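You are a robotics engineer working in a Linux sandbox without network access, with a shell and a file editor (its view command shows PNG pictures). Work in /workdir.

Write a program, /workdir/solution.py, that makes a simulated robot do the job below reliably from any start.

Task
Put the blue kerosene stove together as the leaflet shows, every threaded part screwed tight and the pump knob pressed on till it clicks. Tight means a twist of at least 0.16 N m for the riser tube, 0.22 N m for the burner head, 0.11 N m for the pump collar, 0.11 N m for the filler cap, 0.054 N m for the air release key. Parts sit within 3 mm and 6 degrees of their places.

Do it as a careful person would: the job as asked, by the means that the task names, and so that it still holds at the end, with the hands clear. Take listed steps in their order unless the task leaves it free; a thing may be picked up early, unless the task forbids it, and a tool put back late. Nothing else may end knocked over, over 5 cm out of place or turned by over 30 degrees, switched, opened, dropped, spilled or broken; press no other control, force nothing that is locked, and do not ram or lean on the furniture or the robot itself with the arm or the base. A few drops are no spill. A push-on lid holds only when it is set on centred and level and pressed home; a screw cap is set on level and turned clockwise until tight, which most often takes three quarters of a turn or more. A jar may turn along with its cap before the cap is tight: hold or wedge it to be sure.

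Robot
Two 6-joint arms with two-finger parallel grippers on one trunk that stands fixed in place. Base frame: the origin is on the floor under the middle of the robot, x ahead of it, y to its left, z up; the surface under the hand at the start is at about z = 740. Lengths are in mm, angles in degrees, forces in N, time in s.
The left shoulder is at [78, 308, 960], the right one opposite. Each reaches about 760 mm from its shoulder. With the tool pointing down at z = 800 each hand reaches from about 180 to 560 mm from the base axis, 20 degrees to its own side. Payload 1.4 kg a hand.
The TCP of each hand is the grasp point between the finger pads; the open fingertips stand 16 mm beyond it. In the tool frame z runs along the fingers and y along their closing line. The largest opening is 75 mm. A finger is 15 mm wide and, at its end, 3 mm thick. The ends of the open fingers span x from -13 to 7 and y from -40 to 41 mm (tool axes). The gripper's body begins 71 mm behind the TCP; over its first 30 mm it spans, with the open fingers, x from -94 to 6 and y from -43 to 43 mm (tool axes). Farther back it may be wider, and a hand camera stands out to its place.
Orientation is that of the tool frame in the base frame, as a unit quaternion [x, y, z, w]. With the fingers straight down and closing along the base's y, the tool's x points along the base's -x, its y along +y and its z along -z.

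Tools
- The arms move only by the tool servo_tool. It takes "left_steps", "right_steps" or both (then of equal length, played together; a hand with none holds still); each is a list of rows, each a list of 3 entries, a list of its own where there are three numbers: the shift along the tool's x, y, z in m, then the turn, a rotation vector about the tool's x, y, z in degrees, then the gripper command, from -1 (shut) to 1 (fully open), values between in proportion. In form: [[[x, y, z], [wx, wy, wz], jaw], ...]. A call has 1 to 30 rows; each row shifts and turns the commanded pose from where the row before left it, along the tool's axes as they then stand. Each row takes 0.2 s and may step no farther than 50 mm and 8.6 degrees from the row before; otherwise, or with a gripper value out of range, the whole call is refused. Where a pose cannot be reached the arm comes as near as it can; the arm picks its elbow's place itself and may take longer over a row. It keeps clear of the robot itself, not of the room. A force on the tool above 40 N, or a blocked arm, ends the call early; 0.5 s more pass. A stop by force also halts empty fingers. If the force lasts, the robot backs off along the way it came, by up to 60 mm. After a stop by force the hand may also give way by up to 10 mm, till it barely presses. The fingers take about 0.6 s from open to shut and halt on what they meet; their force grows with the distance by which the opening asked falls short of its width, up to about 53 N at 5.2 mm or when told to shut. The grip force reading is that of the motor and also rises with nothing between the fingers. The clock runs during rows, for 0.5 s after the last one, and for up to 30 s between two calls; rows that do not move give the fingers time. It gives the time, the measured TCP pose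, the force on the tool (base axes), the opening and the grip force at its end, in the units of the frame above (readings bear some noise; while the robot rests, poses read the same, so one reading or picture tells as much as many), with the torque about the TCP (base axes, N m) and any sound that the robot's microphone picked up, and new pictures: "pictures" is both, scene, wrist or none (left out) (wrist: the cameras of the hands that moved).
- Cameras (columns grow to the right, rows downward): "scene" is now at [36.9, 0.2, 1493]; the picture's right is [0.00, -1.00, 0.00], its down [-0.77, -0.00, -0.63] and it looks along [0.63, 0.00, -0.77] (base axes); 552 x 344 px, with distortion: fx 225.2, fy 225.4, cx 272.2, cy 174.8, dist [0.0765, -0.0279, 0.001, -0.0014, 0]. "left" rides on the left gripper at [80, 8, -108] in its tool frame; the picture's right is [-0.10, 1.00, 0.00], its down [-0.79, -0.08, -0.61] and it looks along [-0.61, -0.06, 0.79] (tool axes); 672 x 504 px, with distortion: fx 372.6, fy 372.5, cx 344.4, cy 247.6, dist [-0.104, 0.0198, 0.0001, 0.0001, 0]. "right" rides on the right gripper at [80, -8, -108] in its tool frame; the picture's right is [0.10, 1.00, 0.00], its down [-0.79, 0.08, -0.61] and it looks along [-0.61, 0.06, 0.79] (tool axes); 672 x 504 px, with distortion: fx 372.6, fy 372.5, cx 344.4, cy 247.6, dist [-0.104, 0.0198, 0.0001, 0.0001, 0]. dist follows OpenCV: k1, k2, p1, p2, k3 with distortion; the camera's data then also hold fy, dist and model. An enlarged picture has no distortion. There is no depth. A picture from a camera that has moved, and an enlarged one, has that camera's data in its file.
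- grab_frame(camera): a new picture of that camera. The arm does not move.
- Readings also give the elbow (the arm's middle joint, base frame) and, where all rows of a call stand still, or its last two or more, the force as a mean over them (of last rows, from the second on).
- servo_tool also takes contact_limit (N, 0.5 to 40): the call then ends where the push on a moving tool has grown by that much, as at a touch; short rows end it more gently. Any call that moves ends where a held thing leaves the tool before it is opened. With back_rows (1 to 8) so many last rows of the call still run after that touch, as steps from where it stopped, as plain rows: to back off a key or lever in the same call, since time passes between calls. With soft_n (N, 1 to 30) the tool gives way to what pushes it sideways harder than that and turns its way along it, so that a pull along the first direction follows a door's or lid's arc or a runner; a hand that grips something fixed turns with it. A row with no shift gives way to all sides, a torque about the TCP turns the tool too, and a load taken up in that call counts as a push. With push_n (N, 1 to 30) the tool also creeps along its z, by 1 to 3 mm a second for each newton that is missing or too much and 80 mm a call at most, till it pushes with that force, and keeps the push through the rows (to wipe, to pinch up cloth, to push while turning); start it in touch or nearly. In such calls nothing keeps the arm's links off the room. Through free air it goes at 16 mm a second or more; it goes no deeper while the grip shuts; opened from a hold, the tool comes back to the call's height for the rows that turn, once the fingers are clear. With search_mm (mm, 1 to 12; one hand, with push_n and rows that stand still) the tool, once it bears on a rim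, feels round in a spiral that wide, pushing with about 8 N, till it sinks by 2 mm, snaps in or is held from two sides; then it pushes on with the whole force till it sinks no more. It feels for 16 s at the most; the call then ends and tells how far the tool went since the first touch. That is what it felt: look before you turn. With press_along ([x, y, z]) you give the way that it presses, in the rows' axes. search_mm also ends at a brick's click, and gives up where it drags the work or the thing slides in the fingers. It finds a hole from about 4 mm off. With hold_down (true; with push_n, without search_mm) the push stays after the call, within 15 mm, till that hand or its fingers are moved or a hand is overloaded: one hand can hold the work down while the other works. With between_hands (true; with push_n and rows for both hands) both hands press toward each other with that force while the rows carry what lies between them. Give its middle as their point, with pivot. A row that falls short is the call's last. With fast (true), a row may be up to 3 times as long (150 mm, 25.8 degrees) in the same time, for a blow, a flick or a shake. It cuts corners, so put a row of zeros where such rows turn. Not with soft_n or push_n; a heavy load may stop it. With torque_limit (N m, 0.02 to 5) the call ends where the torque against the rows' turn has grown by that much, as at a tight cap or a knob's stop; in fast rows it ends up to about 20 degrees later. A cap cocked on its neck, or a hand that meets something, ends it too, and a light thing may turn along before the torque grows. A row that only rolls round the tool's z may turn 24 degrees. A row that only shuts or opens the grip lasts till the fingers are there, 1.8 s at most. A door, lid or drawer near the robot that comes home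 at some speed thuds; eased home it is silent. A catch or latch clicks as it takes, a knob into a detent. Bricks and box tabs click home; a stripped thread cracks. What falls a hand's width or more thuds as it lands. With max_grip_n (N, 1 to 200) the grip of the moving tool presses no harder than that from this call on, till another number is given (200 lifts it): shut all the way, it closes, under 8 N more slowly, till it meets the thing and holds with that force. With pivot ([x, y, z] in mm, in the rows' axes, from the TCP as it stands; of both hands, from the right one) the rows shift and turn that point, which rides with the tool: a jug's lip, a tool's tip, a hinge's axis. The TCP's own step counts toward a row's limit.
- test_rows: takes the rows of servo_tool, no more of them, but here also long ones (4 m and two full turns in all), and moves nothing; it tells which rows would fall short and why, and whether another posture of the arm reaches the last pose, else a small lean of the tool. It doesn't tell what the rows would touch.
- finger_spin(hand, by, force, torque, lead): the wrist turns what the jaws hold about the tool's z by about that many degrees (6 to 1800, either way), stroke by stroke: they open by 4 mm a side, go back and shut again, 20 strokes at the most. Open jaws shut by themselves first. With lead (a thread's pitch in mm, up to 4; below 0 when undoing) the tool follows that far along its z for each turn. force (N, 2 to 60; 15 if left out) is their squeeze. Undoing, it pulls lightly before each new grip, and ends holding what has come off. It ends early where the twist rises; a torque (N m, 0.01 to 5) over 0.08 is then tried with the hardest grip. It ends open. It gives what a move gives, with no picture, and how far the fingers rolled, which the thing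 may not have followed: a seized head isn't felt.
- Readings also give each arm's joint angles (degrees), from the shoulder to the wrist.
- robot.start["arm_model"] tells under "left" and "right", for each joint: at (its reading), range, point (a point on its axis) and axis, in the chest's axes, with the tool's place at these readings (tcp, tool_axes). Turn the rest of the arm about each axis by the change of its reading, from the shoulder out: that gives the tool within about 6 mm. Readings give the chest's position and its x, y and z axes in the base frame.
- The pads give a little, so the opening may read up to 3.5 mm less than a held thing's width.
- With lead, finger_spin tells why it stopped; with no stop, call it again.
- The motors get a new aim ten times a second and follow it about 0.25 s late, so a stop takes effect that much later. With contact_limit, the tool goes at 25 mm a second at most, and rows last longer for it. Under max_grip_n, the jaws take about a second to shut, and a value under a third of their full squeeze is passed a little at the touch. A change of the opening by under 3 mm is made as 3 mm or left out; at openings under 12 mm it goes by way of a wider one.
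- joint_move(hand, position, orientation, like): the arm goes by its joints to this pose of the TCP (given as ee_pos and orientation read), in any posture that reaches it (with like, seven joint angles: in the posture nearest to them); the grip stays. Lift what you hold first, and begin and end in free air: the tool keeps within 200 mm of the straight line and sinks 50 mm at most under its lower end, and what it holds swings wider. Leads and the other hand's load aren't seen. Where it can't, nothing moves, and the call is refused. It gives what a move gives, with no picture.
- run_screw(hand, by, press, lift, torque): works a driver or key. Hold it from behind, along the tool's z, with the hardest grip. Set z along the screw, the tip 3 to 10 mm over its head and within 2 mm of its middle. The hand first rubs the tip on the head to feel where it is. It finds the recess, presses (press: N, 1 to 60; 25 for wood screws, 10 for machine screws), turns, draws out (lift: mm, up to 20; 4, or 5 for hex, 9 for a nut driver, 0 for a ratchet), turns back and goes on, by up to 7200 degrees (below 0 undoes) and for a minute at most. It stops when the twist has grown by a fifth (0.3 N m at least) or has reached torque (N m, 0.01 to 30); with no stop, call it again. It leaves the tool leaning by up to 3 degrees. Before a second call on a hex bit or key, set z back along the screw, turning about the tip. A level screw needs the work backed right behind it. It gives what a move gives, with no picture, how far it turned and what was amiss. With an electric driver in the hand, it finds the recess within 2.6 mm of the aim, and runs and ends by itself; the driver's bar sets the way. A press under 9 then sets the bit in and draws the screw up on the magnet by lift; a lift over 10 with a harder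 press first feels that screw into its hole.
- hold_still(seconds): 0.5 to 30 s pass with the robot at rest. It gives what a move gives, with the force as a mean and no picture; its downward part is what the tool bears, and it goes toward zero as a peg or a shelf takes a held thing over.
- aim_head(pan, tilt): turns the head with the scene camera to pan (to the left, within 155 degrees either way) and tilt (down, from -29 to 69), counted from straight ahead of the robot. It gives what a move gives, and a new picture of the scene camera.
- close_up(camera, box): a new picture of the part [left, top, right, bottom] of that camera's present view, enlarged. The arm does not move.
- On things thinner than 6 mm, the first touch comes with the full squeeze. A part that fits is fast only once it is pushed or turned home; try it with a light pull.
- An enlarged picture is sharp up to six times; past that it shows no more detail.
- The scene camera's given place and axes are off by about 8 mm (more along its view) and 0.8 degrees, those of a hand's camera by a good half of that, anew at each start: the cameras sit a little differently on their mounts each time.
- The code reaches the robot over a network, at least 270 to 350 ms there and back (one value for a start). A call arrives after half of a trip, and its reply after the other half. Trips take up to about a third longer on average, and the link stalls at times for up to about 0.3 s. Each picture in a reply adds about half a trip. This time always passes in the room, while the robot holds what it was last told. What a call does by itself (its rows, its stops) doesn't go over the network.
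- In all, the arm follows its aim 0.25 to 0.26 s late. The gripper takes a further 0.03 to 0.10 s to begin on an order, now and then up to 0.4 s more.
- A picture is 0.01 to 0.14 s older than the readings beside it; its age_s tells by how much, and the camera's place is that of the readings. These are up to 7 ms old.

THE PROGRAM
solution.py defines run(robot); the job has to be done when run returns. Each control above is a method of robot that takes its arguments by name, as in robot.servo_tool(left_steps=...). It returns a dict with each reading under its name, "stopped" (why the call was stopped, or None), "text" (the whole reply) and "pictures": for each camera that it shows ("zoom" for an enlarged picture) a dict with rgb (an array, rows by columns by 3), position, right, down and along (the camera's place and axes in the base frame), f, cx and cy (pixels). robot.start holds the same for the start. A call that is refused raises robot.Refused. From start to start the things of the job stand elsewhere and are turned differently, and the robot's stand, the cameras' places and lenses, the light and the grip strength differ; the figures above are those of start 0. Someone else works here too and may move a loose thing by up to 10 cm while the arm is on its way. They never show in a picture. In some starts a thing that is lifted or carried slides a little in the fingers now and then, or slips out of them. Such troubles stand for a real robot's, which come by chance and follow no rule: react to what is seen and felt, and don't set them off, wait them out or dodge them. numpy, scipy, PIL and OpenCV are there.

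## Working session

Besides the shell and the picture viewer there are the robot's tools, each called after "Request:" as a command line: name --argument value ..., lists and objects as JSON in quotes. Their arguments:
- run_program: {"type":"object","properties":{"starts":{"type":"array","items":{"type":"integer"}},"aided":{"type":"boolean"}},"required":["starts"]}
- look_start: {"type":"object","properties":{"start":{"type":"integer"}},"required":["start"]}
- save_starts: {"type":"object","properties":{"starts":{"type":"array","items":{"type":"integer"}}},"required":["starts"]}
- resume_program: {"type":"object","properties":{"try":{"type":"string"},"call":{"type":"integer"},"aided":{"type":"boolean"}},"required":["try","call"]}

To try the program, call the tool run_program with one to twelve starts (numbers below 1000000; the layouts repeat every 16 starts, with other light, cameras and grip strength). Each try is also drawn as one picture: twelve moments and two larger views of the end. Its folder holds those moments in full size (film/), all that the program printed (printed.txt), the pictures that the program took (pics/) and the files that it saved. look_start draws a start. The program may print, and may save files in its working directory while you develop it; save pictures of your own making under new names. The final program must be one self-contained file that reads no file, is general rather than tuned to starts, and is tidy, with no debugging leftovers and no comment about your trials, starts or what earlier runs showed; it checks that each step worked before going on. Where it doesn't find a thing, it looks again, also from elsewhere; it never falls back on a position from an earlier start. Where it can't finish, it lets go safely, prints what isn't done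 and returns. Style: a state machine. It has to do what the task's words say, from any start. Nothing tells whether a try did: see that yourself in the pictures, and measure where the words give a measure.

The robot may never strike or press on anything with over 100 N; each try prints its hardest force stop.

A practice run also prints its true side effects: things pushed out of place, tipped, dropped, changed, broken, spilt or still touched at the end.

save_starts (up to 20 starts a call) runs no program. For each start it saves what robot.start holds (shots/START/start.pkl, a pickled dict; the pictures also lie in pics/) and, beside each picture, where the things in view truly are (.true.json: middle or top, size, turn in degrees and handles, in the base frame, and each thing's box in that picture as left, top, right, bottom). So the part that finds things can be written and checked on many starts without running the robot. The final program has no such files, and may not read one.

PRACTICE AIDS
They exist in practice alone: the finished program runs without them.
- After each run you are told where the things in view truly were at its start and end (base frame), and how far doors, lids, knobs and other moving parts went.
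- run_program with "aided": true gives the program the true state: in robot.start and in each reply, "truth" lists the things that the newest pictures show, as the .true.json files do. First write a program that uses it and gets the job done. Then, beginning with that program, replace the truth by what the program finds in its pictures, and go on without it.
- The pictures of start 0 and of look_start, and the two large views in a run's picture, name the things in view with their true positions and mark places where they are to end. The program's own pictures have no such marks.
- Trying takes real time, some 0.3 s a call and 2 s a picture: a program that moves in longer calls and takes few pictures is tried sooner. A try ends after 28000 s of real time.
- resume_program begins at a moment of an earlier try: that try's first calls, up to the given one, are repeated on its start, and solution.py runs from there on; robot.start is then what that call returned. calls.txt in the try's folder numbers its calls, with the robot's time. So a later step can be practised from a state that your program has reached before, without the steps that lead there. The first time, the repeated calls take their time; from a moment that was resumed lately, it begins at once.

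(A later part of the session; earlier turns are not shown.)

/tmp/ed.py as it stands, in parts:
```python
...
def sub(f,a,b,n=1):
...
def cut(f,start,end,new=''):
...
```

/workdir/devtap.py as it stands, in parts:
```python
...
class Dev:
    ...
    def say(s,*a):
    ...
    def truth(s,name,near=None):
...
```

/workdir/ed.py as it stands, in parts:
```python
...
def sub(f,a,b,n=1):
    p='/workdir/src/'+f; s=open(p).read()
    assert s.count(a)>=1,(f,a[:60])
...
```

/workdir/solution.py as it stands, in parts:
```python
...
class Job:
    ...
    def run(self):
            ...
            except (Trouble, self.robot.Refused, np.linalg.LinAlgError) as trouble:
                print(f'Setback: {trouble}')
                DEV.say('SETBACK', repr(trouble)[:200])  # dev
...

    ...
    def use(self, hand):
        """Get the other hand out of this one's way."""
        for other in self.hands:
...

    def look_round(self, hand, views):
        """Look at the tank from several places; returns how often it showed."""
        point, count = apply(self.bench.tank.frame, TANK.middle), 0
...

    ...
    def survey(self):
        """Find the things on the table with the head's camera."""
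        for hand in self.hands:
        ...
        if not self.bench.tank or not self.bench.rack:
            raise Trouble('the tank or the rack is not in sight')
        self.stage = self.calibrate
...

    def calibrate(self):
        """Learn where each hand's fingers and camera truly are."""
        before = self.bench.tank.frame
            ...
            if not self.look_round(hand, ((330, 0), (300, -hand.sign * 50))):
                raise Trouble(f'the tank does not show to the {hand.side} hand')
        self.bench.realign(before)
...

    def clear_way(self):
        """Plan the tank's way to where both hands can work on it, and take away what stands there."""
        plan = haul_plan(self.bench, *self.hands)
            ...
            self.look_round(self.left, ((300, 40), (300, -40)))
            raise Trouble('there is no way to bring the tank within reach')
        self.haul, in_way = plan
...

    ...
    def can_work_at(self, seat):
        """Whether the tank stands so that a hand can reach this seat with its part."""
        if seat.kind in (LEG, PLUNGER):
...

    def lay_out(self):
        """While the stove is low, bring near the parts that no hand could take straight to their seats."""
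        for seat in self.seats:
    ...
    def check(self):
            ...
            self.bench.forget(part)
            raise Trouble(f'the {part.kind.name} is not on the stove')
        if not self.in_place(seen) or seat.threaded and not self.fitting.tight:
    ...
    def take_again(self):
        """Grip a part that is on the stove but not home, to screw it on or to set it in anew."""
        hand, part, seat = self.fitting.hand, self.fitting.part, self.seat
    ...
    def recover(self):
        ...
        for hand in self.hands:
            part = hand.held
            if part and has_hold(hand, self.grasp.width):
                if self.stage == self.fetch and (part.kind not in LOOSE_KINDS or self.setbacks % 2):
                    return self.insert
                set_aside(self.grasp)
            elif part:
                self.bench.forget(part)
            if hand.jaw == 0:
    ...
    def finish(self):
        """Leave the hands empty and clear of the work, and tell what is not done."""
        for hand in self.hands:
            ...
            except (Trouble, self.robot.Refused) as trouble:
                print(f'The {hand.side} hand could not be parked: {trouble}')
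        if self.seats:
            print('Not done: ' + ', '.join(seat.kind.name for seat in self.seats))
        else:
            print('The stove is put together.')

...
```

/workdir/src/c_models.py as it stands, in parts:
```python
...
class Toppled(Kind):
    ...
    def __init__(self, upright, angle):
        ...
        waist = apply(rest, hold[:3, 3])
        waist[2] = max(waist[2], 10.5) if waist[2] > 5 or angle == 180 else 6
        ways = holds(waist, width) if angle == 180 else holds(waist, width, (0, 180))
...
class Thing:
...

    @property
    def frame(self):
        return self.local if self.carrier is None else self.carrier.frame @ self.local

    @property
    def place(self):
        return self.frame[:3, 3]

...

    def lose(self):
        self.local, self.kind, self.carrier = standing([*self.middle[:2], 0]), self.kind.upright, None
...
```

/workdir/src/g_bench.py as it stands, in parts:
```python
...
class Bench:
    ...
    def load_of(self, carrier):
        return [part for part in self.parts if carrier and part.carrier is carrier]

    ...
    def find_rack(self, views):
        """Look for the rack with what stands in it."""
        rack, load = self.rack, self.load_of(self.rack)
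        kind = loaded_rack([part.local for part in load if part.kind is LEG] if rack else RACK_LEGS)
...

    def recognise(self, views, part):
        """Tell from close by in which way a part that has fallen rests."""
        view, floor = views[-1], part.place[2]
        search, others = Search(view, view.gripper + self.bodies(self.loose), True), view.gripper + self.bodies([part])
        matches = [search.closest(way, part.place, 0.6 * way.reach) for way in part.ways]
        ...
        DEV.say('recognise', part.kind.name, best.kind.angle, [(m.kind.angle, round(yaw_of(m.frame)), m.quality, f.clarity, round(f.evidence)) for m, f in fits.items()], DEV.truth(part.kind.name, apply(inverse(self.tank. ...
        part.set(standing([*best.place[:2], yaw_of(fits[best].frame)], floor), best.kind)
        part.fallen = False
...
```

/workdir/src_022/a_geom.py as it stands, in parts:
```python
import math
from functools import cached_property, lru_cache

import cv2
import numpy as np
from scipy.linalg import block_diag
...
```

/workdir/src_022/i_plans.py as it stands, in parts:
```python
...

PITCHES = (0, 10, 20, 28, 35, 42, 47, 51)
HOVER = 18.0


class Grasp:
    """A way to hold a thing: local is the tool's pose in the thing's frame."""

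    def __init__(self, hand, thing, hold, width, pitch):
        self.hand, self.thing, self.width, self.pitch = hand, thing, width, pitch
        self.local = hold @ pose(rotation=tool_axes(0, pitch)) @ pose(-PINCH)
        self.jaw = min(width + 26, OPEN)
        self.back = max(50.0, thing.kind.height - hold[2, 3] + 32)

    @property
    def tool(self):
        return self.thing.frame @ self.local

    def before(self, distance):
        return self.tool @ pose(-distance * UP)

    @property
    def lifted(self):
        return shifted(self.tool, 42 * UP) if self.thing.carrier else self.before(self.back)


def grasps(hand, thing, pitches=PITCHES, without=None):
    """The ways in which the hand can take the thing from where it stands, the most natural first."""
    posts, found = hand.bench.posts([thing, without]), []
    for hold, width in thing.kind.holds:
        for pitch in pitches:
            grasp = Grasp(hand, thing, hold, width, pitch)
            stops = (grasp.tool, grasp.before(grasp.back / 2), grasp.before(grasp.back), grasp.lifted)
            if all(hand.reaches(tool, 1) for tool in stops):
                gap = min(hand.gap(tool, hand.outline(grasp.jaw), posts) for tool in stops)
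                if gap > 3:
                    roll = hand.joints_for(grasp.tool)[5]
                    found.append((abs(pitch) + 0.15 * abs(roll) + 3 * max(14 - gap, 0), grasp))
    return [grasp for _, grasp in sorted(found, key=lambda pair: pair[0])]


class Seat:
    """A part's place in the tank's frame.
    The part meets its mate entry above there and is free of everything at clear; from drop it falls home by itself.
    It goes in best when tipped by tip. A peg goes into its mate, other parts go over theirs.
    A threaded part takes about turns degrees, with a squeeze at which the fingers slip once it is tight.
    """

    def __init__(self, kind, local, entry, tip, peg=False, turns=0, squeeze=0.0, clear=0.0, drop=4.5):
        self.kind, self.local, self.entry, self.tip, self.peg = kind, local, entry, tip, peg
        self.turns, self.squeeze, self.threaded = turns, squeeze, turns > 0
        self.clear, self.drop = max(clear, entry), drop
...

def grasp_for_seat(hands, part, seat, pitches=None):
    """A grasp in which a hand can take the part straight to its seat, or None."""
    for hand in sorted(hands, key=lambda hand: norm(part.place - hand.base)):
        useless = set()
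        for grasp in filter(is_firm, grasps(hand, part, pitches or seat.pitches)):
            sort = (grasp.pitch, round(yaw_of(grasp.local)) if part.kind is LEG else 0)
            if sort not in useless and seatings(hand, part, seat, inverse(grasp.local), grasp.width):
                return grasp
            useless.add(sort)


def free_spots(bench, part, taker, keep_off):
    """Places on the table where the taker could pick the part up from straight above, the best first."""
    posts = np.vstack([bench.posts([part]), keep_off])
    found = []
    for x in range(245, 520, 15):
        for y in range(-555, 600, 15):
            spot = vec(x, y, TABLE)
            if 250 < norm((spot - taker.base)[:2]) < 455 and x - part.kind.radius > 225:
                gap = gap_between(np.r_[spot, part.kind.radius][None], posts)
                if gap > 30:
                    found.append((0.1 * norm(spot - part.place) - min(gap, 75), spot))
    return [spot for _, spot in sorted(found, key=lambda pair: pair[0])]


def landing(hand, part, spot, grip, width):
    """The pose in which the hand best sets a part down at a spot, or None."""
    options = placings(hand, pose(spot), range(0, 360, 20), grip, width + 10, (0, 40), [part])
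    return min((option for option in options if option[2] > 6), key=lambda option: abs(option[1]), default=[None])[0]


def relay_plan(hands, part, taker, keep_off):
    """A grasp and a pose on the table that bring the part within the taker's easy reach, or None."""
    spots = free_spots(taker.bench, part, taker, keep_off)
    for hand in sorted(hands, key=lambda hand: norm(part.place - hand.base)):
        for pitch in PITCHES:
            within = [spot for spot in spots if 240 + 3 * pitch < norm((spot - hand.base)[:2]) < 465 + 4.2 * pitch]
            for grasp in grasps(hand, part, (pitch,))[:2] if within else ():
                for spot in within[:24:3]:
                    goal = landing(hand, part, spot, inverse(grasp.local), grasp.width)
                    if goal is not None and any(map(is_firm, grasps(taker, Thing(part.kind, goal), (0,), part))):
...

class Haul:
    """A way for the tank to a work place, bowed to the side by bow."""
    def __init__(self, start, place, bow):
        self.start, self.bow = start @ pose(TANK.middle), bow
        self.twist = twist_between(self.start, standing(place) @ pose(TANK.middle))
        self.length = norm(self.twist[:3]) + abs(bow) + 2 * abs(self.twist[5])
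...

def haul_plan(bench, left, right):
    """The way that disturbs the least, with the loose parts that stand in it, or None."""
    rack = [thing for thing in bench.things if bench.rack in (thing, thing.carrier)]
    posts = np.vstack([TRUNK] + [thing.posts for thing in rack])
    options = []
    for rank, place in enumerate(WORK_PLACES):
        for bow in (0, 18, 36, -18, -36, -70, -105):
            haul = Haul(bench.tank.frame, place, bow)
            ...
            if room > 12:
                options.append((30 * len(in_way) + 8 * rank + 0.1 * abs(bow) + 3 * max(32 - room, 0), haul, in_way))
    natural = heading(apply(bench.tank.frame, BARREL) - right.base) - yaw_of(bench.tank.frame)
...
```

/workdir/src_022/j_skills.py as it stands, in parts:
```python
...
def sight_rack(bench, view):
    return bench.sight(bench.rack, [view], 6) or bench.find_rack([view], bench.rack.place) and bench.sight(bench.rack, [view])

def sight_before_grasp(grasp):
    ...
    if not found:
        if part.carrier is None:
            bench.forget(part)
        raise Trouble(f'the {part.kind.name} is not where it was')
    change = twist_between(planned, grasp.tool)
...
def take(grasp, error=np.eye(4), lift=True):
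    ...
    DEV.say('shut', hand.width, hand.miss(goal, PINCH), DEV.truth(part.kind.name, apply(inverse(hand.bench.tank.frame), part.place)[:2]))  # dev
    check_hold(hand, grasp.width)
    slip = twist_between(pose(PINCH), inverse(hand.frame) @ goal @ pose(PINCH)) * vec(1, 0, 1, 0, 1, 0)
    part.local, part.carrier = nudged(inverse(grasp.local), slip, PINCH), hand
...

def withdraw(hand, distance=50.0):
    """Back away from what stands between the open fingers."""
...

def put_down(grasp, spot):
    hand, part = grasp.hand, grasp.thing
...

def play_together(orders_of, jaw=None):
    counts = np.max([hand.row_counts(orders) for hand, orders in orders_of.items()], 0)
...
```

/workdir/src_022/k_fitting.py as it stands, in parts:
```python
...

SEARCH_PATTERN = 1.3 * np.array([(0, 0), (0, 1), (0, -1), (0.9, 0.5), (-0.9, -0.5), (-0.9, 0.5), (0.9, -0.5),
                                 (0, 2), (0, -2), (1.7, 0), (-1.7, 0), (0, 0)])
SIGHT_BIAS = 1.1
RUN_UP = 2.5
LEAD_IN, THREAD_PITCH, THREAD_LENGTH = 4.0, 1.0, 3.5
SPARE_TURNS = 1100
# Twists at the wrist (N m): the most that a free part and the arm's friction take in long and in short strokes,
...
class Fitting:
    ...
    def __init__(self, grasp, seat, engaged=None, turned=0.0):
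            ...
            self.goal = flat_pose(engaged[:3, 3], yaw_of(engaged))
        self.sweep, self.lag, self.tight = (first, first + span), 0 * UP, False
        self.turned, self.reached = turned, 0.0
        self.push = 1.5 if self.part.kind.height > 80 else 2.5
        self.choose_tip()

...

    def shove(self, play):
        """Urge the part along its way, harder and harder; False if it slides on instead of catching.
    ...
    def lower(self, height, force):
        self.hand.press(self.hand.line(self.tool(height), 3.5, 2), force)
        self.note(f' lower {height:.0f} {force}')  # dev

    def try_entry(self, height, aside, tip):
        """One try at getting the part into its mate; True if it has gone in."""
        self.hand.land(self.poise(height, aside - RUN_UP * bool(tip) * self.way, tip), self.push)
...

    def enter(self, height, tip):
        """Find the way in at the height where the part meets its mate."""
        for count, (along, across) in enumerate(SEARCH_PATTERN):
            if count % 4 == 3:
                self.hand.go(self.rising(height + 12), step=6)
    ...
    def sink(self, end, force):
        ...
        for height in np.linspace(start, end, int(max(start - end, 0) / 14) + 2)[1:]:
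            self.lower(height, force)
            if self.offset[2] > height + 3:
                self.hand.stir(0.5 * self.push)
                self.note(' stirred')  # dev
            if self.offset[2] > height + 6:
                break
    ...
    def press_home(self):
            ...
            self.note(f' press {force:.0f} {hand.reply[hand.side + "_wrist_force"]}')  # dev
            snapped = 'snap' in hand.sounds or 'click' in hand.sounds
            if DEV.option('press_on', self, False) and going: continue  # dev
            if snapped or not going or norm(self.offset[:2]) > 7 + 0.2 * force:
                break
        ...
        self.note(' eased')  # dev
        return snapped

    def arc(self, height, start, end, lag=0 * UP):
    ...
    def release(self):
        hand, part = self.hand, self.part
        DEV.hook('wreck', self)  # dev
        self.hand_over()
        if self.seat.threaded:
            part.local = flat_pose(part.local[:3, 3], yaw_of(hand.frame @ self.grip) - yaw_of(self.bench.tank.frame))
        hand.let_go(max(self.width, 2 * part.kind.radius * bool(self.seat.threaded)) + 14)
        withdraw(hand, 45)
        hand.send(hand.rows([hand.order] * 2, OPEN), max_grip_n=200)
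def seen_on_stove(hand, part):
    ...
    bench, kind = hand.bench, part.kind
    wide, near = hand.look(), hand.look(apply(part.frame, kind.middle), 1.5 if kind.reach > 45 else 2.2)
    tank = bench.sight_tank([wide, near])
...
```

```bash
cd /workdir && cat > /tmp/e2.py <<'E'
import sys; sys.path.insert(0,'/workdir')
from ed import *
sub('c_models.py',"waist[2] = max(waist[2], 10.5) if","waist[2] = max(waist[2], 8.5) if")
f='i_plans.py'
cut(f,'PITCHES = (0','class Seat:','''PITCHES = (0, 10, 20, 28, 35, 42, 47, 51)
TURNING_PITCHES = range(-36, 49, 12)
HOVER = 18.0
NO_POSTS = np.zeros((0, 4))


class Grasp:
    """A way to hold a thing: local is the tool's pose in the thing's frame, grip the upright part's in the tool's."""

    def __init__(self, hand, thing, hold, width, pitch, room=26):
        self.hand, self.thing, self.width, self.pitch = hand, thing, width, pitch
        self.local, self.rest = hold @ pose(rotation=tool_axes(0, pitch)) @ pose(-PINCH), thing.kind.rest
        self.grip = inverse(self.local) @ self.rest
        self.jaw = min(width + room, OPEN)
        self.back = 38.0 if thing.kind is LEG else max(50.0, thing.kind.height - hold[2, 3] + 32)

    @property
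    def tool(self):
        return self.thing.frame @ self.local

    def before(self, distance):
        return self.tool @ pose(-distance * UP)

    @property
    def lifted(self):
        carrier = self.thing.carrier
        return shifted(self.tool, (37 if carrier.kind is RACK else 42) * UP) if carrier else self.before(self.back)


def grasps(hand, thing, pitches=PITCHES, without=None):
    """The ways in which the hand can take the thing from where it rests, the most natural first."""
    posts, found = hand.bench.posts([thing, without]), []
    posts = posts[posts[:, 2] > thing.place[2] + 0.5]
    for (hold, width), pitch in product(thing.kind.holds, pitches):
        for room in (26, 12):
            grasp = Grasp(hand, thing, hold, width, pitch, room)
            stops = (grasp.tool, grasp.before(grasp.back / 2), grasp.before(grasp.back), grasp.lifted)
            if not all(hand.reaches(tool, 1) for tool in stops):
                break
            gap = min(hand.gap(tool, hand.outline(grasp.jaw), posts) for tool in stops)
            if gap > 3:
                roll = hand.joints_for(grasp.tool)[5]
                found.append((abs(pitch) + 0.15 * abs(roll) + 3 * (max(14 - gap, 0) + 26 - room), grasp))
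                break
    return [grasp for _, grasp in sorted(found, key=lambda pair: pair[0])]


def nearest_first(hands, point):
    return sorted(hands, key=lambda hand: norm(point - hand.base))


''')
sub('a_geom.py',"import math\nfrom functools import cached_property, lru_cache\n","import math\nfrom collections import Counter\nfrom functools import cached_property, lru_cache\nfrom itertools import product\n")
sub(f,'''    It goes in best when tipped by tip. A peg goes into its mate, other parts go over theirs.
''','''    It goes in best when tipped by tip and set down short by run_up. A peg goes into its mate, others go over theirs.
''')
sub(f,'''entry, tip, peg=False, turns=0, squeeze=0.0, clear=0.0, drop=4.5):
        self.kind, self.local, self.entry, self.tip, self.peg = kind, local, entry, tip, peg
''','''entry, tip, run_up, peg=False, turns=0, squeeze=0.0, clear=0.0, drop=4.5):
        self.kind, self.local, self.entry, self.tip, self.run_up, self.peg = kind, local, entry, tip, run_up, peg
''')
cut(f,'def grasp_for_seat(','class Haul:','''def grasp_for_seat(hands, part, seat, pitches=None):
    """A grasp in which a hand can take an upright part straight to its seat, or None."""
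    for hand in nearest_first(hands, part.place) if part.kind is seat.kind else ():
        useless = set()
        for grasp in filter(is_firm, grasps(hand, part, pitches or seat.pitches)):
            sort = (grasp.pitch, round(yaw_of(grasp.local)) if part.kind is LEG else 0)
            if sort not in useless and seatings(hand, part, seat, grasp.grip, grasp.width):
                return grasp
            useless.add(sort)


def free_spots(taker, part, keep_off=NO_POSTS):
    """Places on the table where the taker could pick the part up from straight above, the best first."""
    posts, found = np.vstack([taker.bench.posts([part]), keep_off]), []
    size = part.kind.reach if part.kind.angle else part.kind.radius
    for x, y in product(range(245, 520, 15), range(-555, 600, 15)):
        spot = vec(x, y, TABLE)
        if 250 < norm((spot - taker.base)[:2]) < 455 and x - size > 225:
            gap = gap_between(np.r_[spot, size][None], posts)
            if gap > 30:
                found.append((0.1 * norm(spot - part.place) - min(gap, 75), spot))
    return [spot for _, spot in sorted(found, key=lambda pair: pair[0])]


def landings(grasp, spot, attitude):
    """The poses in which the part can be set down at a spot, in this attitude but at any yaw; the best first.

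    A part that lies is best laid across the arm's way, where the hand can lean toward either of its ends.
    """
    hand, outward = grasp.hand, unit((spot - grasp.hand.base) * (1, 1, 0))
    options = placings(hand, pose(spot), range(0, 360, 20), grasp.grip @ inverse(attitude), grasp.width + 10, (0, 40),
                       [grasp.thing])
    options.sort(key=lambda option: abs(option[1]) + 300 * ((option[0] @ attitude)[:3, 2] @ outward) ** 2)
    return [goal @ attitude for goal, _, gap in options if gap > 6]


def relay_plan(hands, part, taker, keep_off):
    """A grasp and a pose on the table that bring the part within the taker's easy reach, or None."""
    spots = free_spots(taker, part, keep_off)
    for hand, pitch in product(nearest_first(hands, part.place), PITCHES):
        within = [spot for spot in spots if 240 + 3 * pitch < norm((spot - hand.base)[:2]) < 465 + 4.2 * pitch]
        for grasp, spot in product(grasps(hand, part, (pitch,))[:2] if within else (), within[:24:3]):
            for goal in landings(grasp, spot, grasp.rest)[:1]:
                if part.kind.angle or any(map(is_firm, grasps(taker, Thing(part.kind, goal), (0,), part))):
                    return grasp, goal


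def turning_plan(hands, part, keep_off):
    """A grasp and a pose on the table from which a toppled part falls into a more upright way of resting, or None."""
    kind, options = part.kind, []
    for hand in hands if kind.angle and kind.upright not in LONG_KINDS else ():
        for grasp in grasps(hand, part, TURNING_PITCHES):
            for pitch in range(-48, 61, 6):
                attitude = kind.upright.grounded(tool_axes(0, pitch) @ grasp.grip[:3, :3])
                tool = shifted(attitude, TABLE * UP) @ inverse(grasp.grip)
                if lean_of(attitude) < max(17, kind.angle - 73) and hand.gap(tool, hand.outline(OPEN), NO_POSTS) > 7:
                    options.append((lean_of(attitude) + 0.1 * (abs(grasp.pitch) + abs(pitch)), grasp, attitude))
    spots = {hand: free_spots(hand, part, keep_off)[:40:5] for hand in hands}
    for _, grasp, attitude in sorted(options, key=lambda option: option[0])[:12]:
        for spot in spots[grasp.hand]:
            for goal in landings(grasp, spot, attitude)[:1]:
                return grasp, goal


def swing(grasp, pitch):
    """The grips that a long part, taken where it lay, goes through as the hand swings round it to this pitch."""
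    angle = pitch - heading(-grasp.grip[[2, 0], 2])
    turned = nudged(grasp.grip, vec(0, 0, 0, 0, angle, 0), PINCH)
    slide = PINCH - apply(turned, grasp.thing.kind.upright.holds[-1][0][:3, 3])
    return [nudged(grasp.grip, part * np.r_[slide, 0, angle, 0], PINCH) for part in np.linspace(0, 1, int(abs(angle) / 5) + 2)]


def raising_plan(hands, part, seat):
    """For a long part that lies: a grasp, a pose to stand it in, and the swing to a grip fit for its seat; or None."""
    for hand in nearest_first(hands, part.place) if part.kind.angle and seat.kind in LONG_KINDS else ():
        spots = free_spots(hand, Thing(seat.kind, part.frame))[:120:6]
        for grasp, pitch in product(grasps(hand, part, TURNING_PITCHES), PITCHES):
            grips = swing(grasp, pitch)
            for spot in spots if seatings(hand, part, seat, grips[-1], grasp.width) else ():
                for goal in landings(grasp, spot, np.eye(4)):
                    if all(hand.reaches(goal @ inverse(grip), 2) for grip in grips):
                        return grasp, goal, grips


def rake_plan(hand, part):
    """Tool poses for a stroke of the shut fingers that draws a far part nearer, or None."""
    outward, depth = unit((part.place - hand.base) * (1, 1, 0)), min(12, part.kind.height - 4)
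    posts, outline = hand.bench.posts([part]), hand.outline(0)
    for beyond, pitch, roll in product(np.arange(part.kind.radius + 12, -5, -4), (40, 50, 56, 59, 62), (0, 90, -90)):
        tip = part.place + beyond * outward + (part.kind.height - depth) * UP
        hook = pose(tip, tool_axes(heading(outward), pitch, roll)) @ pose(-15.5 * UP)
        stroke = [shifted(hook, -back * outward + height * UP) for back, height in ((5, depth + 16), (0, 0), (45, 0), (90, 0))]
        if all(hand.reaches(tool) and hand.gap(tool, outline, posts) > 0 for tool in stroke):
            return stroke


WORK_PLACES = [(322, 40, -90), (324, 28, -90), (324, 50, -90), (326, 38, -98), (332, 16, -96), (347, 18, -80)]
BASE_POSTS = TANK.posts[:4]


def drawback(place, hand, seat):
    """What speaks against a work place: that the hand could not bring a leg to this seat there, or only just."""
    bench, tank, cost = hand.bench, hand.bench.tank, 8 * WORK_PLACES.index(place)
    bench.tank = Thing(TANK, standing(place))
    for hand.reserve, penalty in ((4, 70), (0, 200)):
        cost += penalty * (not any(grasp_for_seat([hand], part, seat) for part in bench.load_of(bench.rack)))
    bench.tank = tank
    return cost


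''')
sub(f,"        self.start, self.bow = start @ pose(TANK.middle), bow\n","        self.start, self.place, self.bow = start @ pose(TANK.middle), place, bow\n")
sub(f,'''def haul_plan(bench, left, right):
    """The way that disturbs the least, with the loose parts that stand in it, or None."""
    rack = [thing for thing in bench.things if bench.rack in (thing, thing.carrier)]
    posts = np.vstack([TRUNK] + [thing.posts for thing in rack])
    options = []
    for rank, place in enumerate(WORK_PLACES):
''','''def haul_plan(bench, left, right, drawbacks):
    """The way to a work place that disturbs the least, with the loose parts that stand in it, or None."""
    posts = np.vstack([TRUNK] + [thing.posts for thing in (bench.rack, *bench.load_of(bench.rack))])
    options = []
    for place, cost in drawbacks.items():
''')
sub(f,"(30 * len(in_way) + 8 * rank + 0.1","(cost + 30 * len(in_way) + 0.1")

f='j_skills.py'
sub(f,"bench.find_rack([view], bench.rack.place)","bench.find_rack([view])")
sub(f,'''        if part.carrier is None:
            bench.forget(part)
''','''        if part.carrier is None:
            part.lose()
''')
cut(f,'    check_hold(hand, grasp.width)\n    slip =','def withdraw(','''    if not has_hold(hand, grasp.width):
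        part.doubt()
        raise Trouble(f'the fingers have missed the {part.kind.name}')
    slip = twist_between(pose(PINCH), inverse(hand.frame) @ goal @ pose(PINCH)) * vec(1, 0, 1, 0, 1, 0)
    part.kind, part.local, part.carrier, part.fallen = part.kind.upright, nudged(grasp.grip, slip, PINCH), hand, False
    if lift:
        hand.go(shifted(hand.frame, rise), step=12)
        check_hold(hand, grasp.width)


''')
sub('c_models.py','''    def lose(self):''','''    def doubt(self):
        """It was not found by touch: a loose part is to be looked at again, one already in doubt to be searched for."""
        if self.fallen:
            self.lose()
        self.fallen = self.carrier is None

    def lose(self):''')
cut(f,'def put_down(','def play_together(','''def lower_onto(hand, frame):
    """Bring the held part to this pose on the table, and press it down lightly."""
    above, near, below = (shifted(frame, height * UP) @ inverse(hand.held.local) for height in (35, 8, -2))
    hand.travel(above)
    hand.press(hand.line(near, 12) + hand.line(below, 4, start=near), 1.0)


def put_down(grasp, frame):
    hand, part = grasp.hand, grasp.thing
    lower_onto(hand, frame)
    part.lay(part.frame)
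    hand.let_go(grasp.width + 20)
    withdraw(hand, grasp.back - 5)
    DEV.say('put', part.kind.name, round(lean_of(frame)), part.place, DEV.truth(part.kind.name, apply(inverse(hand.bench.tank.frame), part.place)[:2]))  # dev


def set_aside(grasp):
    """Put a held part down wherever there is room; it is to be looked at again."""
    for spot in free_spots(grasp.hand, grasp.thing)[:60:3]:
        for goal in landings(grasp, spot, grasp.rest)[:1]:
            put_down(grasp, goal)
            grasp.thing.fallen = True
            return
    raise Trouble(f'there is no room for the {grasp.thing.kind.name}')


def stand_up(grasp, frame, grips):
    """Stand a long part on the table, and swing the hand up over it while the fingers hold it only loosely."""
    hand, part = grasp.hand, grasp.thing
    lower_onto(hand, frame)
    hand.shut(max_grip_n=4)
    hand.bear([hand.joints_for(frame @ inverse(grip)) for grip in grips], -1.5 * UP, PINCH)
    hand.shut(max_grip_n=200)
    check_hold(hand, grasp.width)
    part.local = shifted(grips[-1], (inverse(hand.frame) @ frame - grips[-1])[2, 3] * UP)
    DEV.say('stood', twist_between(grips[-1], inverse(hand.frame) @ frame), DEV.truth(part.kind.name, apply(inverse(hand.bench.tank.frame), part.place)[:2]))  # dev
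    hand.go(shifted(hand.frame, 25 * UP), step=12)


def rake(hand, stroke):
    hand.travel(stroke[0], 0)
    hand.go(stroke[1], step=6)
    hand.follow(hand.line(stroke[-1], 6, start=stroke[1]))
    hand.go(shifted(hand.frame, 40 * UP), 30)


''')

f='k_fitting.py'
cut(f,'SEARCH_PATTERN =','SIGHT_BIAS','''SEARCH_PATTERN = [(0, 0), (0, 1.3), (0, -1.3), (0, 0), (-1.2, 2.4), (-1.2, -2.4), (1.2, 0)]
''')
sub(f,"RUN_UP = 2.5\nLEAD_IN, THREAD_PITCH, THREAD_LENGTH = 4.0, 1.0, 3.5\n","THREAD_PITCH, THREAD_LENGTH = 1.0, 3.5\n")
sub(f,'''        self.sweep, self.lag, self.tight = (first, first + span), 0 * UP, False
        self.turned, self.reached = turned, 0.0
        self.push = 1.5 if self.part.kind.height > 80 else 2.5
''','''        self.sweep, self.lag = (first, first + span), 0 * UP
        self.turned, self.reached = turned, 0.0
        self.secure = not seat.threaded and seat.kind is not KNOB
        self.push = 1.2 if seat.kind in LONG_KINDS else 2.5
''')
sub(f,"self.tight","self.secure",0)
cut(f,'    def shove(','    def enter(','''    def shove(self, way_to_go):
        """Urge the part along its way, harder and harder; False if it slides on instead of catching."""
        hand, start, wag = self.hand, self.offset, 0.2 * self.push * np.cross(UP, self.way)
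        rest = hand.order - hand.way * hand.friction * WRIST_ONLY
        for force in self.push * vec(0.4, 0.8, 1.25, 1.75):
            hand.urge(rest, [force * self.way + side * wag for side in (1, -1, 1, -1, 0)], self.grip[:3, 3])
            moved = self.offset - start
            DEV.say('  shove', force, moved @ self.way, moved @ np.cross(UP, self.way), moved[2], DEV.truth(self.name, self.seat.local[:2, 3]))  # dev
            if moved @ self.way > way_to_go + 8:
                return False
            if moved[2] < -2.5:
                break
        return True

    def settle(self):
        """Take the shove off, and wag the part under a firm downward push so that it centres itself."""
        hand, foot, wag = self.hand, self.grip[:3, 3], 0.4 * self.push * np.cross(UP, self.way)
        rest = hand.joints + hand.sag + hand.friction * SHOULDER_ONLY + hand.load_for(hand.joints, -1.6 * self.push * UP, foot)
        hand.urge(rest, [share * wag for share in DEV.option('wag', self, (0, 1, -1, 0.6, -0.6, 0.3, 0))], foot)
        hand.way = 1.0 * SHOULDER_ONLY
        self.note(' settled')  # dev

    def work_down(self, upright, twists, bias=0 * UP):
        """Take the part through poses about an upright one, bearing down on it all the while, and let it sink."""
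        frames = [nudged(upright, twist) for twist in twists] + [shifted(upright, -depth * UP) for depth in (0, 2, 4)]
        path = [self.hand.joints_for(frame @ inverse(self.grip), self.hand.play) for frame in frames]
        self.hand.bear(path, bias - 1.4 * self.push * UP, self.grip[:3, 3])

    def stand_upright(self, foot):
        upright = flat_pose(foot, yaw_of(self.goal))
        twist = twist_between(upright, self.hand.frame @ self.grip)
        shares = np.linspace(1, 0, int(max(norm(twist[:3]) / 2.5, norm(twist[3:]) / 1.7)) + 2)[1:-1]
        self.work_down(upright, [share * twist for share in shares], 0.15 * self.push * self.way)
        self.note(' upright')  # dev

    def wobble(self):
        leans = [np.r_[0, 0, 0, 2.2 * toward(angle)] for angle in range(0, 450, 45)]
        self.work_down(flat_pose(self.foot, yaw_of(self.goal)), leans)
        self.note(' wobbled')  # dev

    def try_entry(self, height, aside, tip):
        """One try at getting the part into its mate; True if it has gone in.

        Above the entry the mate is the plunger's rod, which goes along with a shove and has to be brought back.
        """
        seat, on_rod = self.seat, height > self.seat.entry
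        self.hand.land(self.poise(height, aside - seat.run_up * bool(tip) * self.way, tip), self.push, self.grip[:3, 3])
        self.note(' landed')  # dev
        landed = self.offset[2]
        if landed > height - (5.5 if tip else 2.5):
            if not tip or not self.shove(seat.run_up + ROD_PLAY * on_rod):
                return False
            self.settle()
        if seat.threaded and not on_rod:
            deepest, inside = height - 8.5, max(landed - 2.2, height - 3.3)
        else:
            deepest, inside = -10, height - 0.55 * min(height, 10)
        self.stand_upright(self.foot - on_rod * self.offset * (1, 1, 0))
        if self.offset[2] > inside and not self.astray:
            self.wobble()
        entered = deepest < self.offset[2] < inside and not self.astray
        DEV.hook('verdict', self, entered)  # dev
        return entered and (seat.kind is not KNOB or self.press_home())

''')
sub(f,"DEV.option('wag', self, (0, 1, -1, 0.6, -0.6, 0.3, 0))","(0, 1, -1, 0.6, -0.6, 0.3, 0)")
sub(f,"if count % 4 == 3:","if count == 3:")
sub(f,'''            self.lower(height, force)
            if self.offset[2] > height + 3:
                self.hand.stir(0.5 * self.push)
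                self.note(' stirred')  # dev
''','''            self.hand.press(self.hand.line(self.tool(height), 3.5, 2), force)
            self.note(f' lower {height:.0f} {force}')  # dev
            if self.offset[2] > height + 3:
                self.wobble()
''')
sub(f,'''            snapped = 'snap' in hand.sounds or 'click' in hand.sounds
            if DEV.option('press_on', self, False) and going: continue  # dev
            if snapped or not going''','''            self.secure = 'snap' in hand.sounds or 'click' in hand.sounds
            if self.secure or not going''')
sub(f,"        return snapped\n","        return self.secure\n")
sub(f,"        DEV.hook('wreck', self)  # dev\n","")
sub(f,"        hand.let_go(max(self.width, 2 * part.kind.radius * bool(self.seat.threaded)) + 14)\n",
"        room = 9 if part.kind is INNER_CAP else 14\n        hand.let_go(max(self.width, 2 * part.kind.radius * self.seat.threaded) + room)\n")
sub(f,"hand.look(apply(part.frame, kind.middle), 1.5","hand.look(part.middle, 1.5")
sub(f,'''    @property
    def angle(self):''','''    @property
    def over_seat(self):
        """Whether the part, let go where it is, may well come to rest on its mate."""
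        return norm(self.offset[:2]) < 30 and (self.seat.kind is not PLUNGER or self.offset[2] < self.seat.entry - 4)

    @property
    def angle(self):''')
E
python3 /tmp/e2.py && cat > src/l_job.py <<'E'
from k_fitting import *


# ---------------------------------------------------------------------------
# The job, as a state machine: each state does one step and returns the next state
# ---------------------------------------------------------------------------

SEATS = [Seat(RISER, pose(29.6 * UP), 9, 10, 2.5, turns=1440, squeeze=22),
         Seat(CUP, pose(75.2 * UP), 11.7, 10, 3.2),
         Seat(HEAD, pose(78 * UP), 9, 10, 3.2, turns=1455, squeeze=15),
         Seat(INNER_CAP, pose(111.5 * UP), 12.3, 6, 4.5),
         Seat(OUTER_CAP, pose(111.5 * UP), 6.8, 4, 4.5, peg=True, clear=18),
         *(Seat(LEG, SOCKETS[index] @ pose(-33.8 * UP), 33.8, 9, 4.5, peg=True, drop=22) for index in (2, 0, 1)),
         Seat(RING, pose(153.4 * UP), 10.5, 0, 0),
         Seat(FILLER_CAP, pose(NECK - 12 * UP), 12, 5, 5, turns=1080, squeeze=23),
         Seat(KEY, pose(NECK + 4.8 * UP), 7.2, 7, 2.5, turns=1080, squeeze=14),
         Seat(PLUNGER, pose(BARREL - 62 * UP), 62, 8, 4.5, peg=True, drop=25),
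         Seat(COLLAR, pose(BARREL - 11 * UP), 11, 6, 3, turns=1080, squeeze=23, clear=49),
         Seat(KNOB, pose(BARREL + 29 * UP), 9, 10, 2.5)]
LOOKOUTS = [vec(x, y, TABLE) for y in (-460, -260, -60, 60, 260, 460) for x in (330, 580)]
MOST_STATES, MOST_SETBACKS, MOST_MOVES, MOST_HAULS = 400, 8, 12, 4


class Job:
    """Stage is the state to come back to after a setback or a side task."""

    def __init__(self, robot):
        self.robot, self.bench = robot, Bench(robot)
        self.left, self.right = self.hands = [Hand(robot, side, self.bench) for side in SIDES]
        self.seats = list(SEATS)
        self.stage = self.survey
        self.haul = self.grasp = self.fitting = None
        self.setbacks = self.hauls = 0
        self.drawbacks, self.moves, self.laid_out, self.fitted = {}, Counter(), [], []

    def run(self):
        state = self.stage
        for _ in range(MOST_STATES):
            DEV.say('STATE', state.__name__)  # dev
            try:
                state = state()
            except (Trouble, self.robot.Refused, np.linalg.LinAlgError) as trouble:
                print(f'Setback: {trouble}')
                DEV.say('SETBACK', repr(trouble)[:200])  # dev
                self.setbacks += 1
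                state = self.recover if self.setbacks <= MOST_SETBACKS else None
            if state is None:
                return

    # Helpers

    @property
    def seat(self):
        return self.seats[0]

    def begin(self, stage):
        self.stage, self.setbacks = stage, 0
        return stage

    def parts_for(self, seat):
        return [part for part in self.bench.parts if part.kind.upright is seat.kind and part.known and part not in self.fitted]

    def fitter_of(self, part):
        return self.left if part.kind.upright in (RING, LEG) else self.right

    def use(self, hand):
        """Get the other hand out of this one's way."""
        for other in self.hands:
            if other is not hand:
                other.park()
        return hand

    def look_round(self, hand, views):
        """Look at the tank from several places; returns how often it showed."""
        point, count = self.bench.tank.middle, 0
        for view in views:
            if self.use(hand).visit(point, *view):
                view = hand.look()
                count += bool(self.bench.sight_tank([view]))
                if self.hauls:
                    self.bench.refresh(view)
        return count

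    def scan(self, points):
        """Look at these places on the table with the hands' cameras, for as long as parts are missing."""
        for point in points:
            hand = nearest_first(self.hands, point)[0]
            if self.bench.missing and self.use(hand).visit(point, 330):
                self.bench.discover([hand.look()], self.bench.missing)

    def pick(self, grasp):
        """Take a part, after a setback a little higher or lower; False if it has moved and the plan is void."""
        self.grasp, self.fitting = grasp, None
        self.use(grasp.hand)
        if not sight_before_grasp(grasp):
            return False
        take(grasp, pose((0, 3, 0, -3)[self.setbacks % 4] * (not grasp.thing.kind.angle) * UP))
        return True

    def relay(self, part, taker, keep_off=NO_POSTS):
        """Take a step toward having a loose part upright and within the taker's easy reach; False if there is none."""
        self.moves[part] += 1
        if part.carrier or self.moves[part] > MOST_MOVES:
            return False
        plan = turning_plan(self.hands, part, keep_off) or relay_plan(self.hands, part, taker, keep_off)
        if plan and self.pick(plan[0]):
            put_down(*plan)
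        return bool(plan)

    def draw_near(self, part):
        """Rake in a loose part that is too far off to be gripped; False if that is not the case or cannot be done."""
        hand = nearest_first(self.hands, part.place)[0]
        far = not part.carrier and norm((part.place - hand.base)[:2]) > 470 and self.moves[part] <= MOST_MOVES
        stroke = far and rake_plan(hand, part)
        if stroke:
            rake(self.use(hand), stroke)
            part.lose()
        return bool(stroke)

    def can_work_at(self, seat):
        """Whether the tank stands so that a hand can reach this seat with its part."""
        if seat.kind in LONG_KINDS:
            return any(grasp_for_seat(self.hands, part, seat) for part in self.parts_for(seat))
        part = Thing(seat.kind, np.eye(4))
        ways = (Grasp(self.fitter_of(part), part, *seat.kind.holds[0], pitch) for pitch in seat.pitches)
        return any(seatings(grasp.hand, part, seat, grasp.grip, grasp.width) for grasp in ways)

    def in_place(self, frame):
        miss = frame[:3, 3] - self.seat.local[:3, 3]
        return norm(miss[:2]) < 3 and miss[2] < (8 if self.seat.kind is LEG else 3) and lean_of(frame) < 6

    # States that get things ready

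    def survey(self):
        """Find the things on the table with the head's camera."""
        for hand in self.hands:
            hand.jump(hand.parking)
        for aim in HEAD_AIMS:
            if not self.bench.rack or self.bench.missing:
                self.bench.survey(aim, self.bench.load_of(None))
        if not self.bench.rack:
            raise Trouble('the tank or the rack is not in sight')
        return self.begin(self.calibrate)

    def calibrate(self):
        """Learn where each hand's fingers and camera truly are."""
        before = self.bench.tank.frame
        for hand in self.hands:
            for across in (300, 380, 220):
                self.use(hand).travel(pose((330, hand.sign * across, 985), tool_axes(0)), 50)
                if hand.find_fingers(hand.look()):
                    break
            if not self.look_round(hand, ((330, 0), (300, -hand.sign * 50))):
                raise Trouble(f'the tank does not show to the {hand.side} hand')
        self.bench.realign(before)
        if self.use(self.left).visit(apply(self.bench.rack.frame, 40 * UP), 330):
            sight_rack(self.bench, self.left.look())
        hardest = next(seat for seat in SEATS if seat.kind is LEG)
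        self.drawbacks = {place: drawback(place, self.left, hardest) for place in WORK_PLACES}
        DEV.say('drawbacks', list(self.drawbacks.values()))  # dev
        return self.begin(self.clear_way)

    def clear_way(self):
        """Plan the tank's way to where both hands can work on it, and take away what stands there."""
        plan = haul_plan(self.bench, *self.hands, self.drawbacks)
        if not plan:
            self.look_round(self.left, ((300, 40), (300, -40)))
            raise Trouble('there is no way to bring the tank within reach')
        self.haul, in_way = plan
        DEV.say('haul', self.haul.place, self.haul.bow, [part.kind.name for part in in_way])  # dev
        for part in sorted(in_way, key=lambda part: norm(part.place - self.right.base)):
            if any(self.relay(part, taker, self.haul.swept) for taker in (self.fitter_of(part), self.left)):
                return self.resume
        return self.move_tank

    def move_tank(self):
        grip_tank(self.bench, self.haul)
        self.hauls += 1
        drag_tank(self.bench, self.haul)
        release_tank(*self.hands)
        for hand in self.hands[::-1]:
            self.look_round(hand, ((270, -80), (250, 0, 0, 10), (270, 80)))
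        DEV.say('tank', self.bench.tank.place, yaw_of(self.bench.tank.frame), DEV.truth('tank'), [self.can_work_at(seat) for seat in self.seats])  # dev
        if all(map(self.can_work_at, self.seats)) or self.hauls >= MOST_HAULS:
            return self.begin(self.lay_out)
        if norm((self.bench.tank.place - self.haul.at(1)[:3, 3])[:2]) < 10:
            self.drawbacks[self.haul.place] += 100
        return self.clear_way

    def lay_out(self):
        """While the stove is low, bring near the parts that no hand could take straight to their seats."""
        for seat in self.seats:
            for part in self.parts_for(seat):
                if part.carrier is None and part.kind is not RING and part not in self.laid_out:
                    if not grasp_for_seat(self.hands, part, seat) and (self.relay(part, self.right) or self.draw_near(part)):
                        return self.resume
                    self.laid_out.append(part)
        return self.begin(self.fetch)

    # States that fit one part

    def fetch(self):
        """Pick up the next part, or first get it to where and how it can be picked up."""
        if not self.seats:
            return None
        DEV.say('=====', self.seat.kind.name)  # dev
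        parts = self.parts_for(self.seat)
        if not parts:
            return self.search
        for part in parts:
            grasp = grasp_for_seat(self.hands, part, self.seat)
            if grasp:
                return self.insert if self.pick(grasp) else self.fetch
        part = next((part for part in parts if not part.carrier), parts[0])
        plan = raising_plan(self.hands, part, self.seat)
        if plan and self.pick(plan[0]):
            stand_up(*plan)
            return self.insert
        if plan or self.relay(part, self.fitter_of(part)) or self.draw_near(part):
            return self.resume
        raise Trouble(f'the {part.kind.name} is out of reach')

    def insert(self):
        self.fitting = Fitting(self.grasp, self.seat)
        self.fitting.insert()
        self.stage = self.check
        return self.screw if self.seat.threaded else self.release

    def screw(self):
        self.fitting.screw()
        return self.release

    def release(self):
        self.stage = self.check
        self.fitting.release()
        return self.check

    def check(self):
        """See that the part sits in its place. The plunger's bright rod does not show well; it was felt into the barrel."""
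        hand, part, seen = self.fitting.hand, self.fitting.part, None
        if part.kind is PLUNGER:
            return self.tick_off
        for view in (None, (230, -50, 0, 15), (230, 50, 0, 15)):
            if view is None or hand.visit(part.middle, *view):
                found = seen_on_stove(hand, part)
                seen = seen if found is None else found
                if found is not None and self.in_place(found):
                    break
        if seen is None:
            part.lose()
            self.stage = self.fetch
            raise Trouble(f'the {part.kind.name} is not on the stove')
        if self.in_place(seen) and self.fitting.secure:
            return self.tick_off
        part.local = seen
        return self.take_again

    def tick_off(self):
        self.fitted.append(self.fitting.part)
        self.seats.pop(0)
        return self.begin(self.fetch)

    def take_again(self):
        """Grip a part that is on the stove but not home, to screw it on or to set it in anew."""
        hand, part, seat = self.fitting.hand, self.fitting.part, self.seat
        self.setbacks += 1
        self.grasp = grasp_for_seat([hand], part, seat)
        if not self.grasp or self.setbacks > MOST_SETBACKS:
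            return None
        miss = part.local[:3, 3] - seat.local[:3, 3]
        engaged = seat.threaded and miss[2] < seat.entry - 2.5 and norm(miss[:2]) < 3.5
        hand.travel(self.grasp.before(self.grasp.back), self.grasp.jaw)
        error = hand.locate_tank([hand.look()]) @ inverse(self.bench.tank.frame)
        frame = error @ part.frame
        self.stage = self.check
        take(self.grasp, error, lift=not engaged)
        if not engaged:
            self.stage = self.fetch
            return self.insert
        self.fitting = Fitting(self.grasp, seat, frame, self.fitting.turned)
        return self.screw

    # States that deal with setbacks

    def recover(self):
        """Get the hands into a known state, and work out what has become of the part that was held."""
        for hand in self.hands:
            part, fitting = hand.held, self.fitting if hand.held and self.fitting else None
            if fitting and has_hold(hand, self.grasp.width):
                if part.kind in LONG_KINDS or self.setbacks % 2:
                    self.stage = self.fetch
                    return self.insert
            elif fitting and fitting.over_seat:
                return self.release
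            self.empty(hand)
        return self.resume

    def empty(self, hand):
        """Put down what the hand still holds. A part that slips out just above its hole in the rack drops back in."""
        part = hand.held
        if part and hand.width > 2:
            set_aside(self.grasp)
        elif part and self.grasp.carrier is self.bench.rack and norm((part.frame - self.grasp.origin)[:2, 3]) < 12:
            part.local, part.carrier = inverse(self.bench.rack.frame) @ self.grasp.origin, self.bench.rack
            part.fallen = True
        elif part:
            part.lose()
        if hand.jaw == 0:
            hand.let_go(hand.width + 22)
            withdraw(hand)
        hand.send(hand.rows([hand.order]), max_grip_n=200)

    def resume(self):
        """Take up the stage again, once it is known where and how each part lies that has fallen."""
        fallen = [part for part in self.bench.load_of(None) if part.fallen]
        if not fallen:
            return self.stage
        return self.examine if all(part.known for part in fallen) else self.search

    def search(self):
        """Look for missing parts: where they were last, then with the head's camera, then all over with the hands'."""
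        bench, missing = self.bench, self.bench.missing
        self.scan([part.place for part in missing if part.fallen])
        for aim in HEAD_AIMS[:3]:
            if bench.missing:
                for hand in self.hands:
                    hand.park()
                bench.survey(aim, bench.missing)
        self.scan(LOOKOUTS)
        if bench.missing == missing:
            self.setbacks += 2
            for part in missing:
                part.fallen = True
            raise Trouble('nowhere in sight: ' + ', '.join(part.kind.name for part in missing))
        return self.resume

    def examine(self):
        """Look closely at a part that has fallen, to see how it rests."""
        part = next(part for part in self.bench.loose if part.fallen)
        hand = self.use(nearest_first(self.hands, part.place)[0])
        if not any(hand.visit(part.middle, max(distance, 3 * part.kind.reach), (0, 50, -50)[self.setbacks % 3])
                   for distance in (190, 260, 330)):
            part.fallen = False
        elif part in self.bench.refresh(hand.look(), part):
            self.bench.recognise(hand.look(part.middle, np.clip(70 / part.kind.reach, 1, 2.5)), part)
        else:
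            part.lose()
            raise Trouble(f'the {part.kind.name} is not where it seemed to be')
        return self.resume

    def finish(self):
        """Leave the hands empty and clear of the work, and tell what is not done."""
        for hand in self.hands:
            try:
                self.empty(hand)
                hand.park()
            except (Trouble, self.robot.Refused) as trouble:
                print(f'The {hand.side} hand could not be parked: {trouble}')
        if self.seats:
            print('Not done: ' + ', '.join(seat.kind.name for seat in self.seats))
        else:
            print('The stove is put together.')


def run(robot):
    robot = DEV.begin(robot)  # dev
    job = Job(robot)
    DEV.hook('job', job)  # dev
    job.run()
    job.finish()
E
cat > /tmp/e3.py <<'E'
import sys; sys.path.insert(0,'/workdir')
from ed import *
sub('g_bench.py',"if carrier and part.carrier is carrier]","if part.carrier is carrier]")
sub('g_bench.py',"rack, load = self.rack, self.load_of(self.rack)","rack, load = self.rack, self.load_of(self.rack) if self.rack else []")
sub('g_bench.py',"def recognise(self, views, part):","def recognise(self, view, part):")
sub('g_bench.py',"        view, floor = views[-1], part.place[2]\n","")
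sub('g_bench.py',"yaw_of(fits[best].frame)], floor)","yaw_of(fits[best].frame)], part.place[2])")
sub('i_plans.py',"        self.jaw = min(width + room, OPEN)\n","        self.carrier, self.origin = thing.carrier, thing.local\n        self.jaw = min(width + room, OPEN)\n")
sub('i_plans.py',"""        carrier = self.thing.carrier
        return shifted(self.tool, (37 if carrier.kind is RACK else 42) * UP) if carrier else self.before(self.back)""",
"""        return shifted(self.tool, (37 if self.carrier.kind is RACK else 42) * UP) if self.carrier else self.before(self.back)""")
sub('l_job.py',"""        part = hand.held
        if part and hand.width > 2:
            set_aside(self.grasp)
        elif part and self.grasp.carrier is self.bench.rack and norm((part.frame - self.grasp.origin)[:2, 3]) < 12:
            part.local, part.carrier = inverse(self.bench.rack.frame) @ self.grasp.origin, self.bench.rack
            part.fallen = True
""","""        part, grasp, rack = hand.held, self.grasp, self.bench.rack
        if part and hand.width > 2:
            set_aside(grasp)
        elif part and grasp.carrier is rack and norm((part.frame - rack.frame @ grasp.origin)[:2, 3]) < 12:
            part.local, part.carrier, part.fallen = grasp.origin, rack, True
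""")
sub('l_job.py',"""            part, fitting = hand.held, self.fitting if hand.held and self.fitting else None
            if fitting and has_hold(hand, self.grasp.width):
                if part.kind in LONG_KINDS or self.setbacks % 2:
                    self.stage = self.fetch
                    return self.insert
            elif fitting and fitting.over_seat:
                return self.release
""","""            if hand.held and self.fitting:
                firm = has_hold(hand, self.grasp.width)
                if firm and (self.seat.kind in LONG_KINDS or self.setbacks % 2):
                    return self.insert
                if not firm and self.fitting.over_seat:
                    return self.release
""")
E
python3 /tmp/e3.py && python3 build.py xp3.py
```

```text
2774 lines
```

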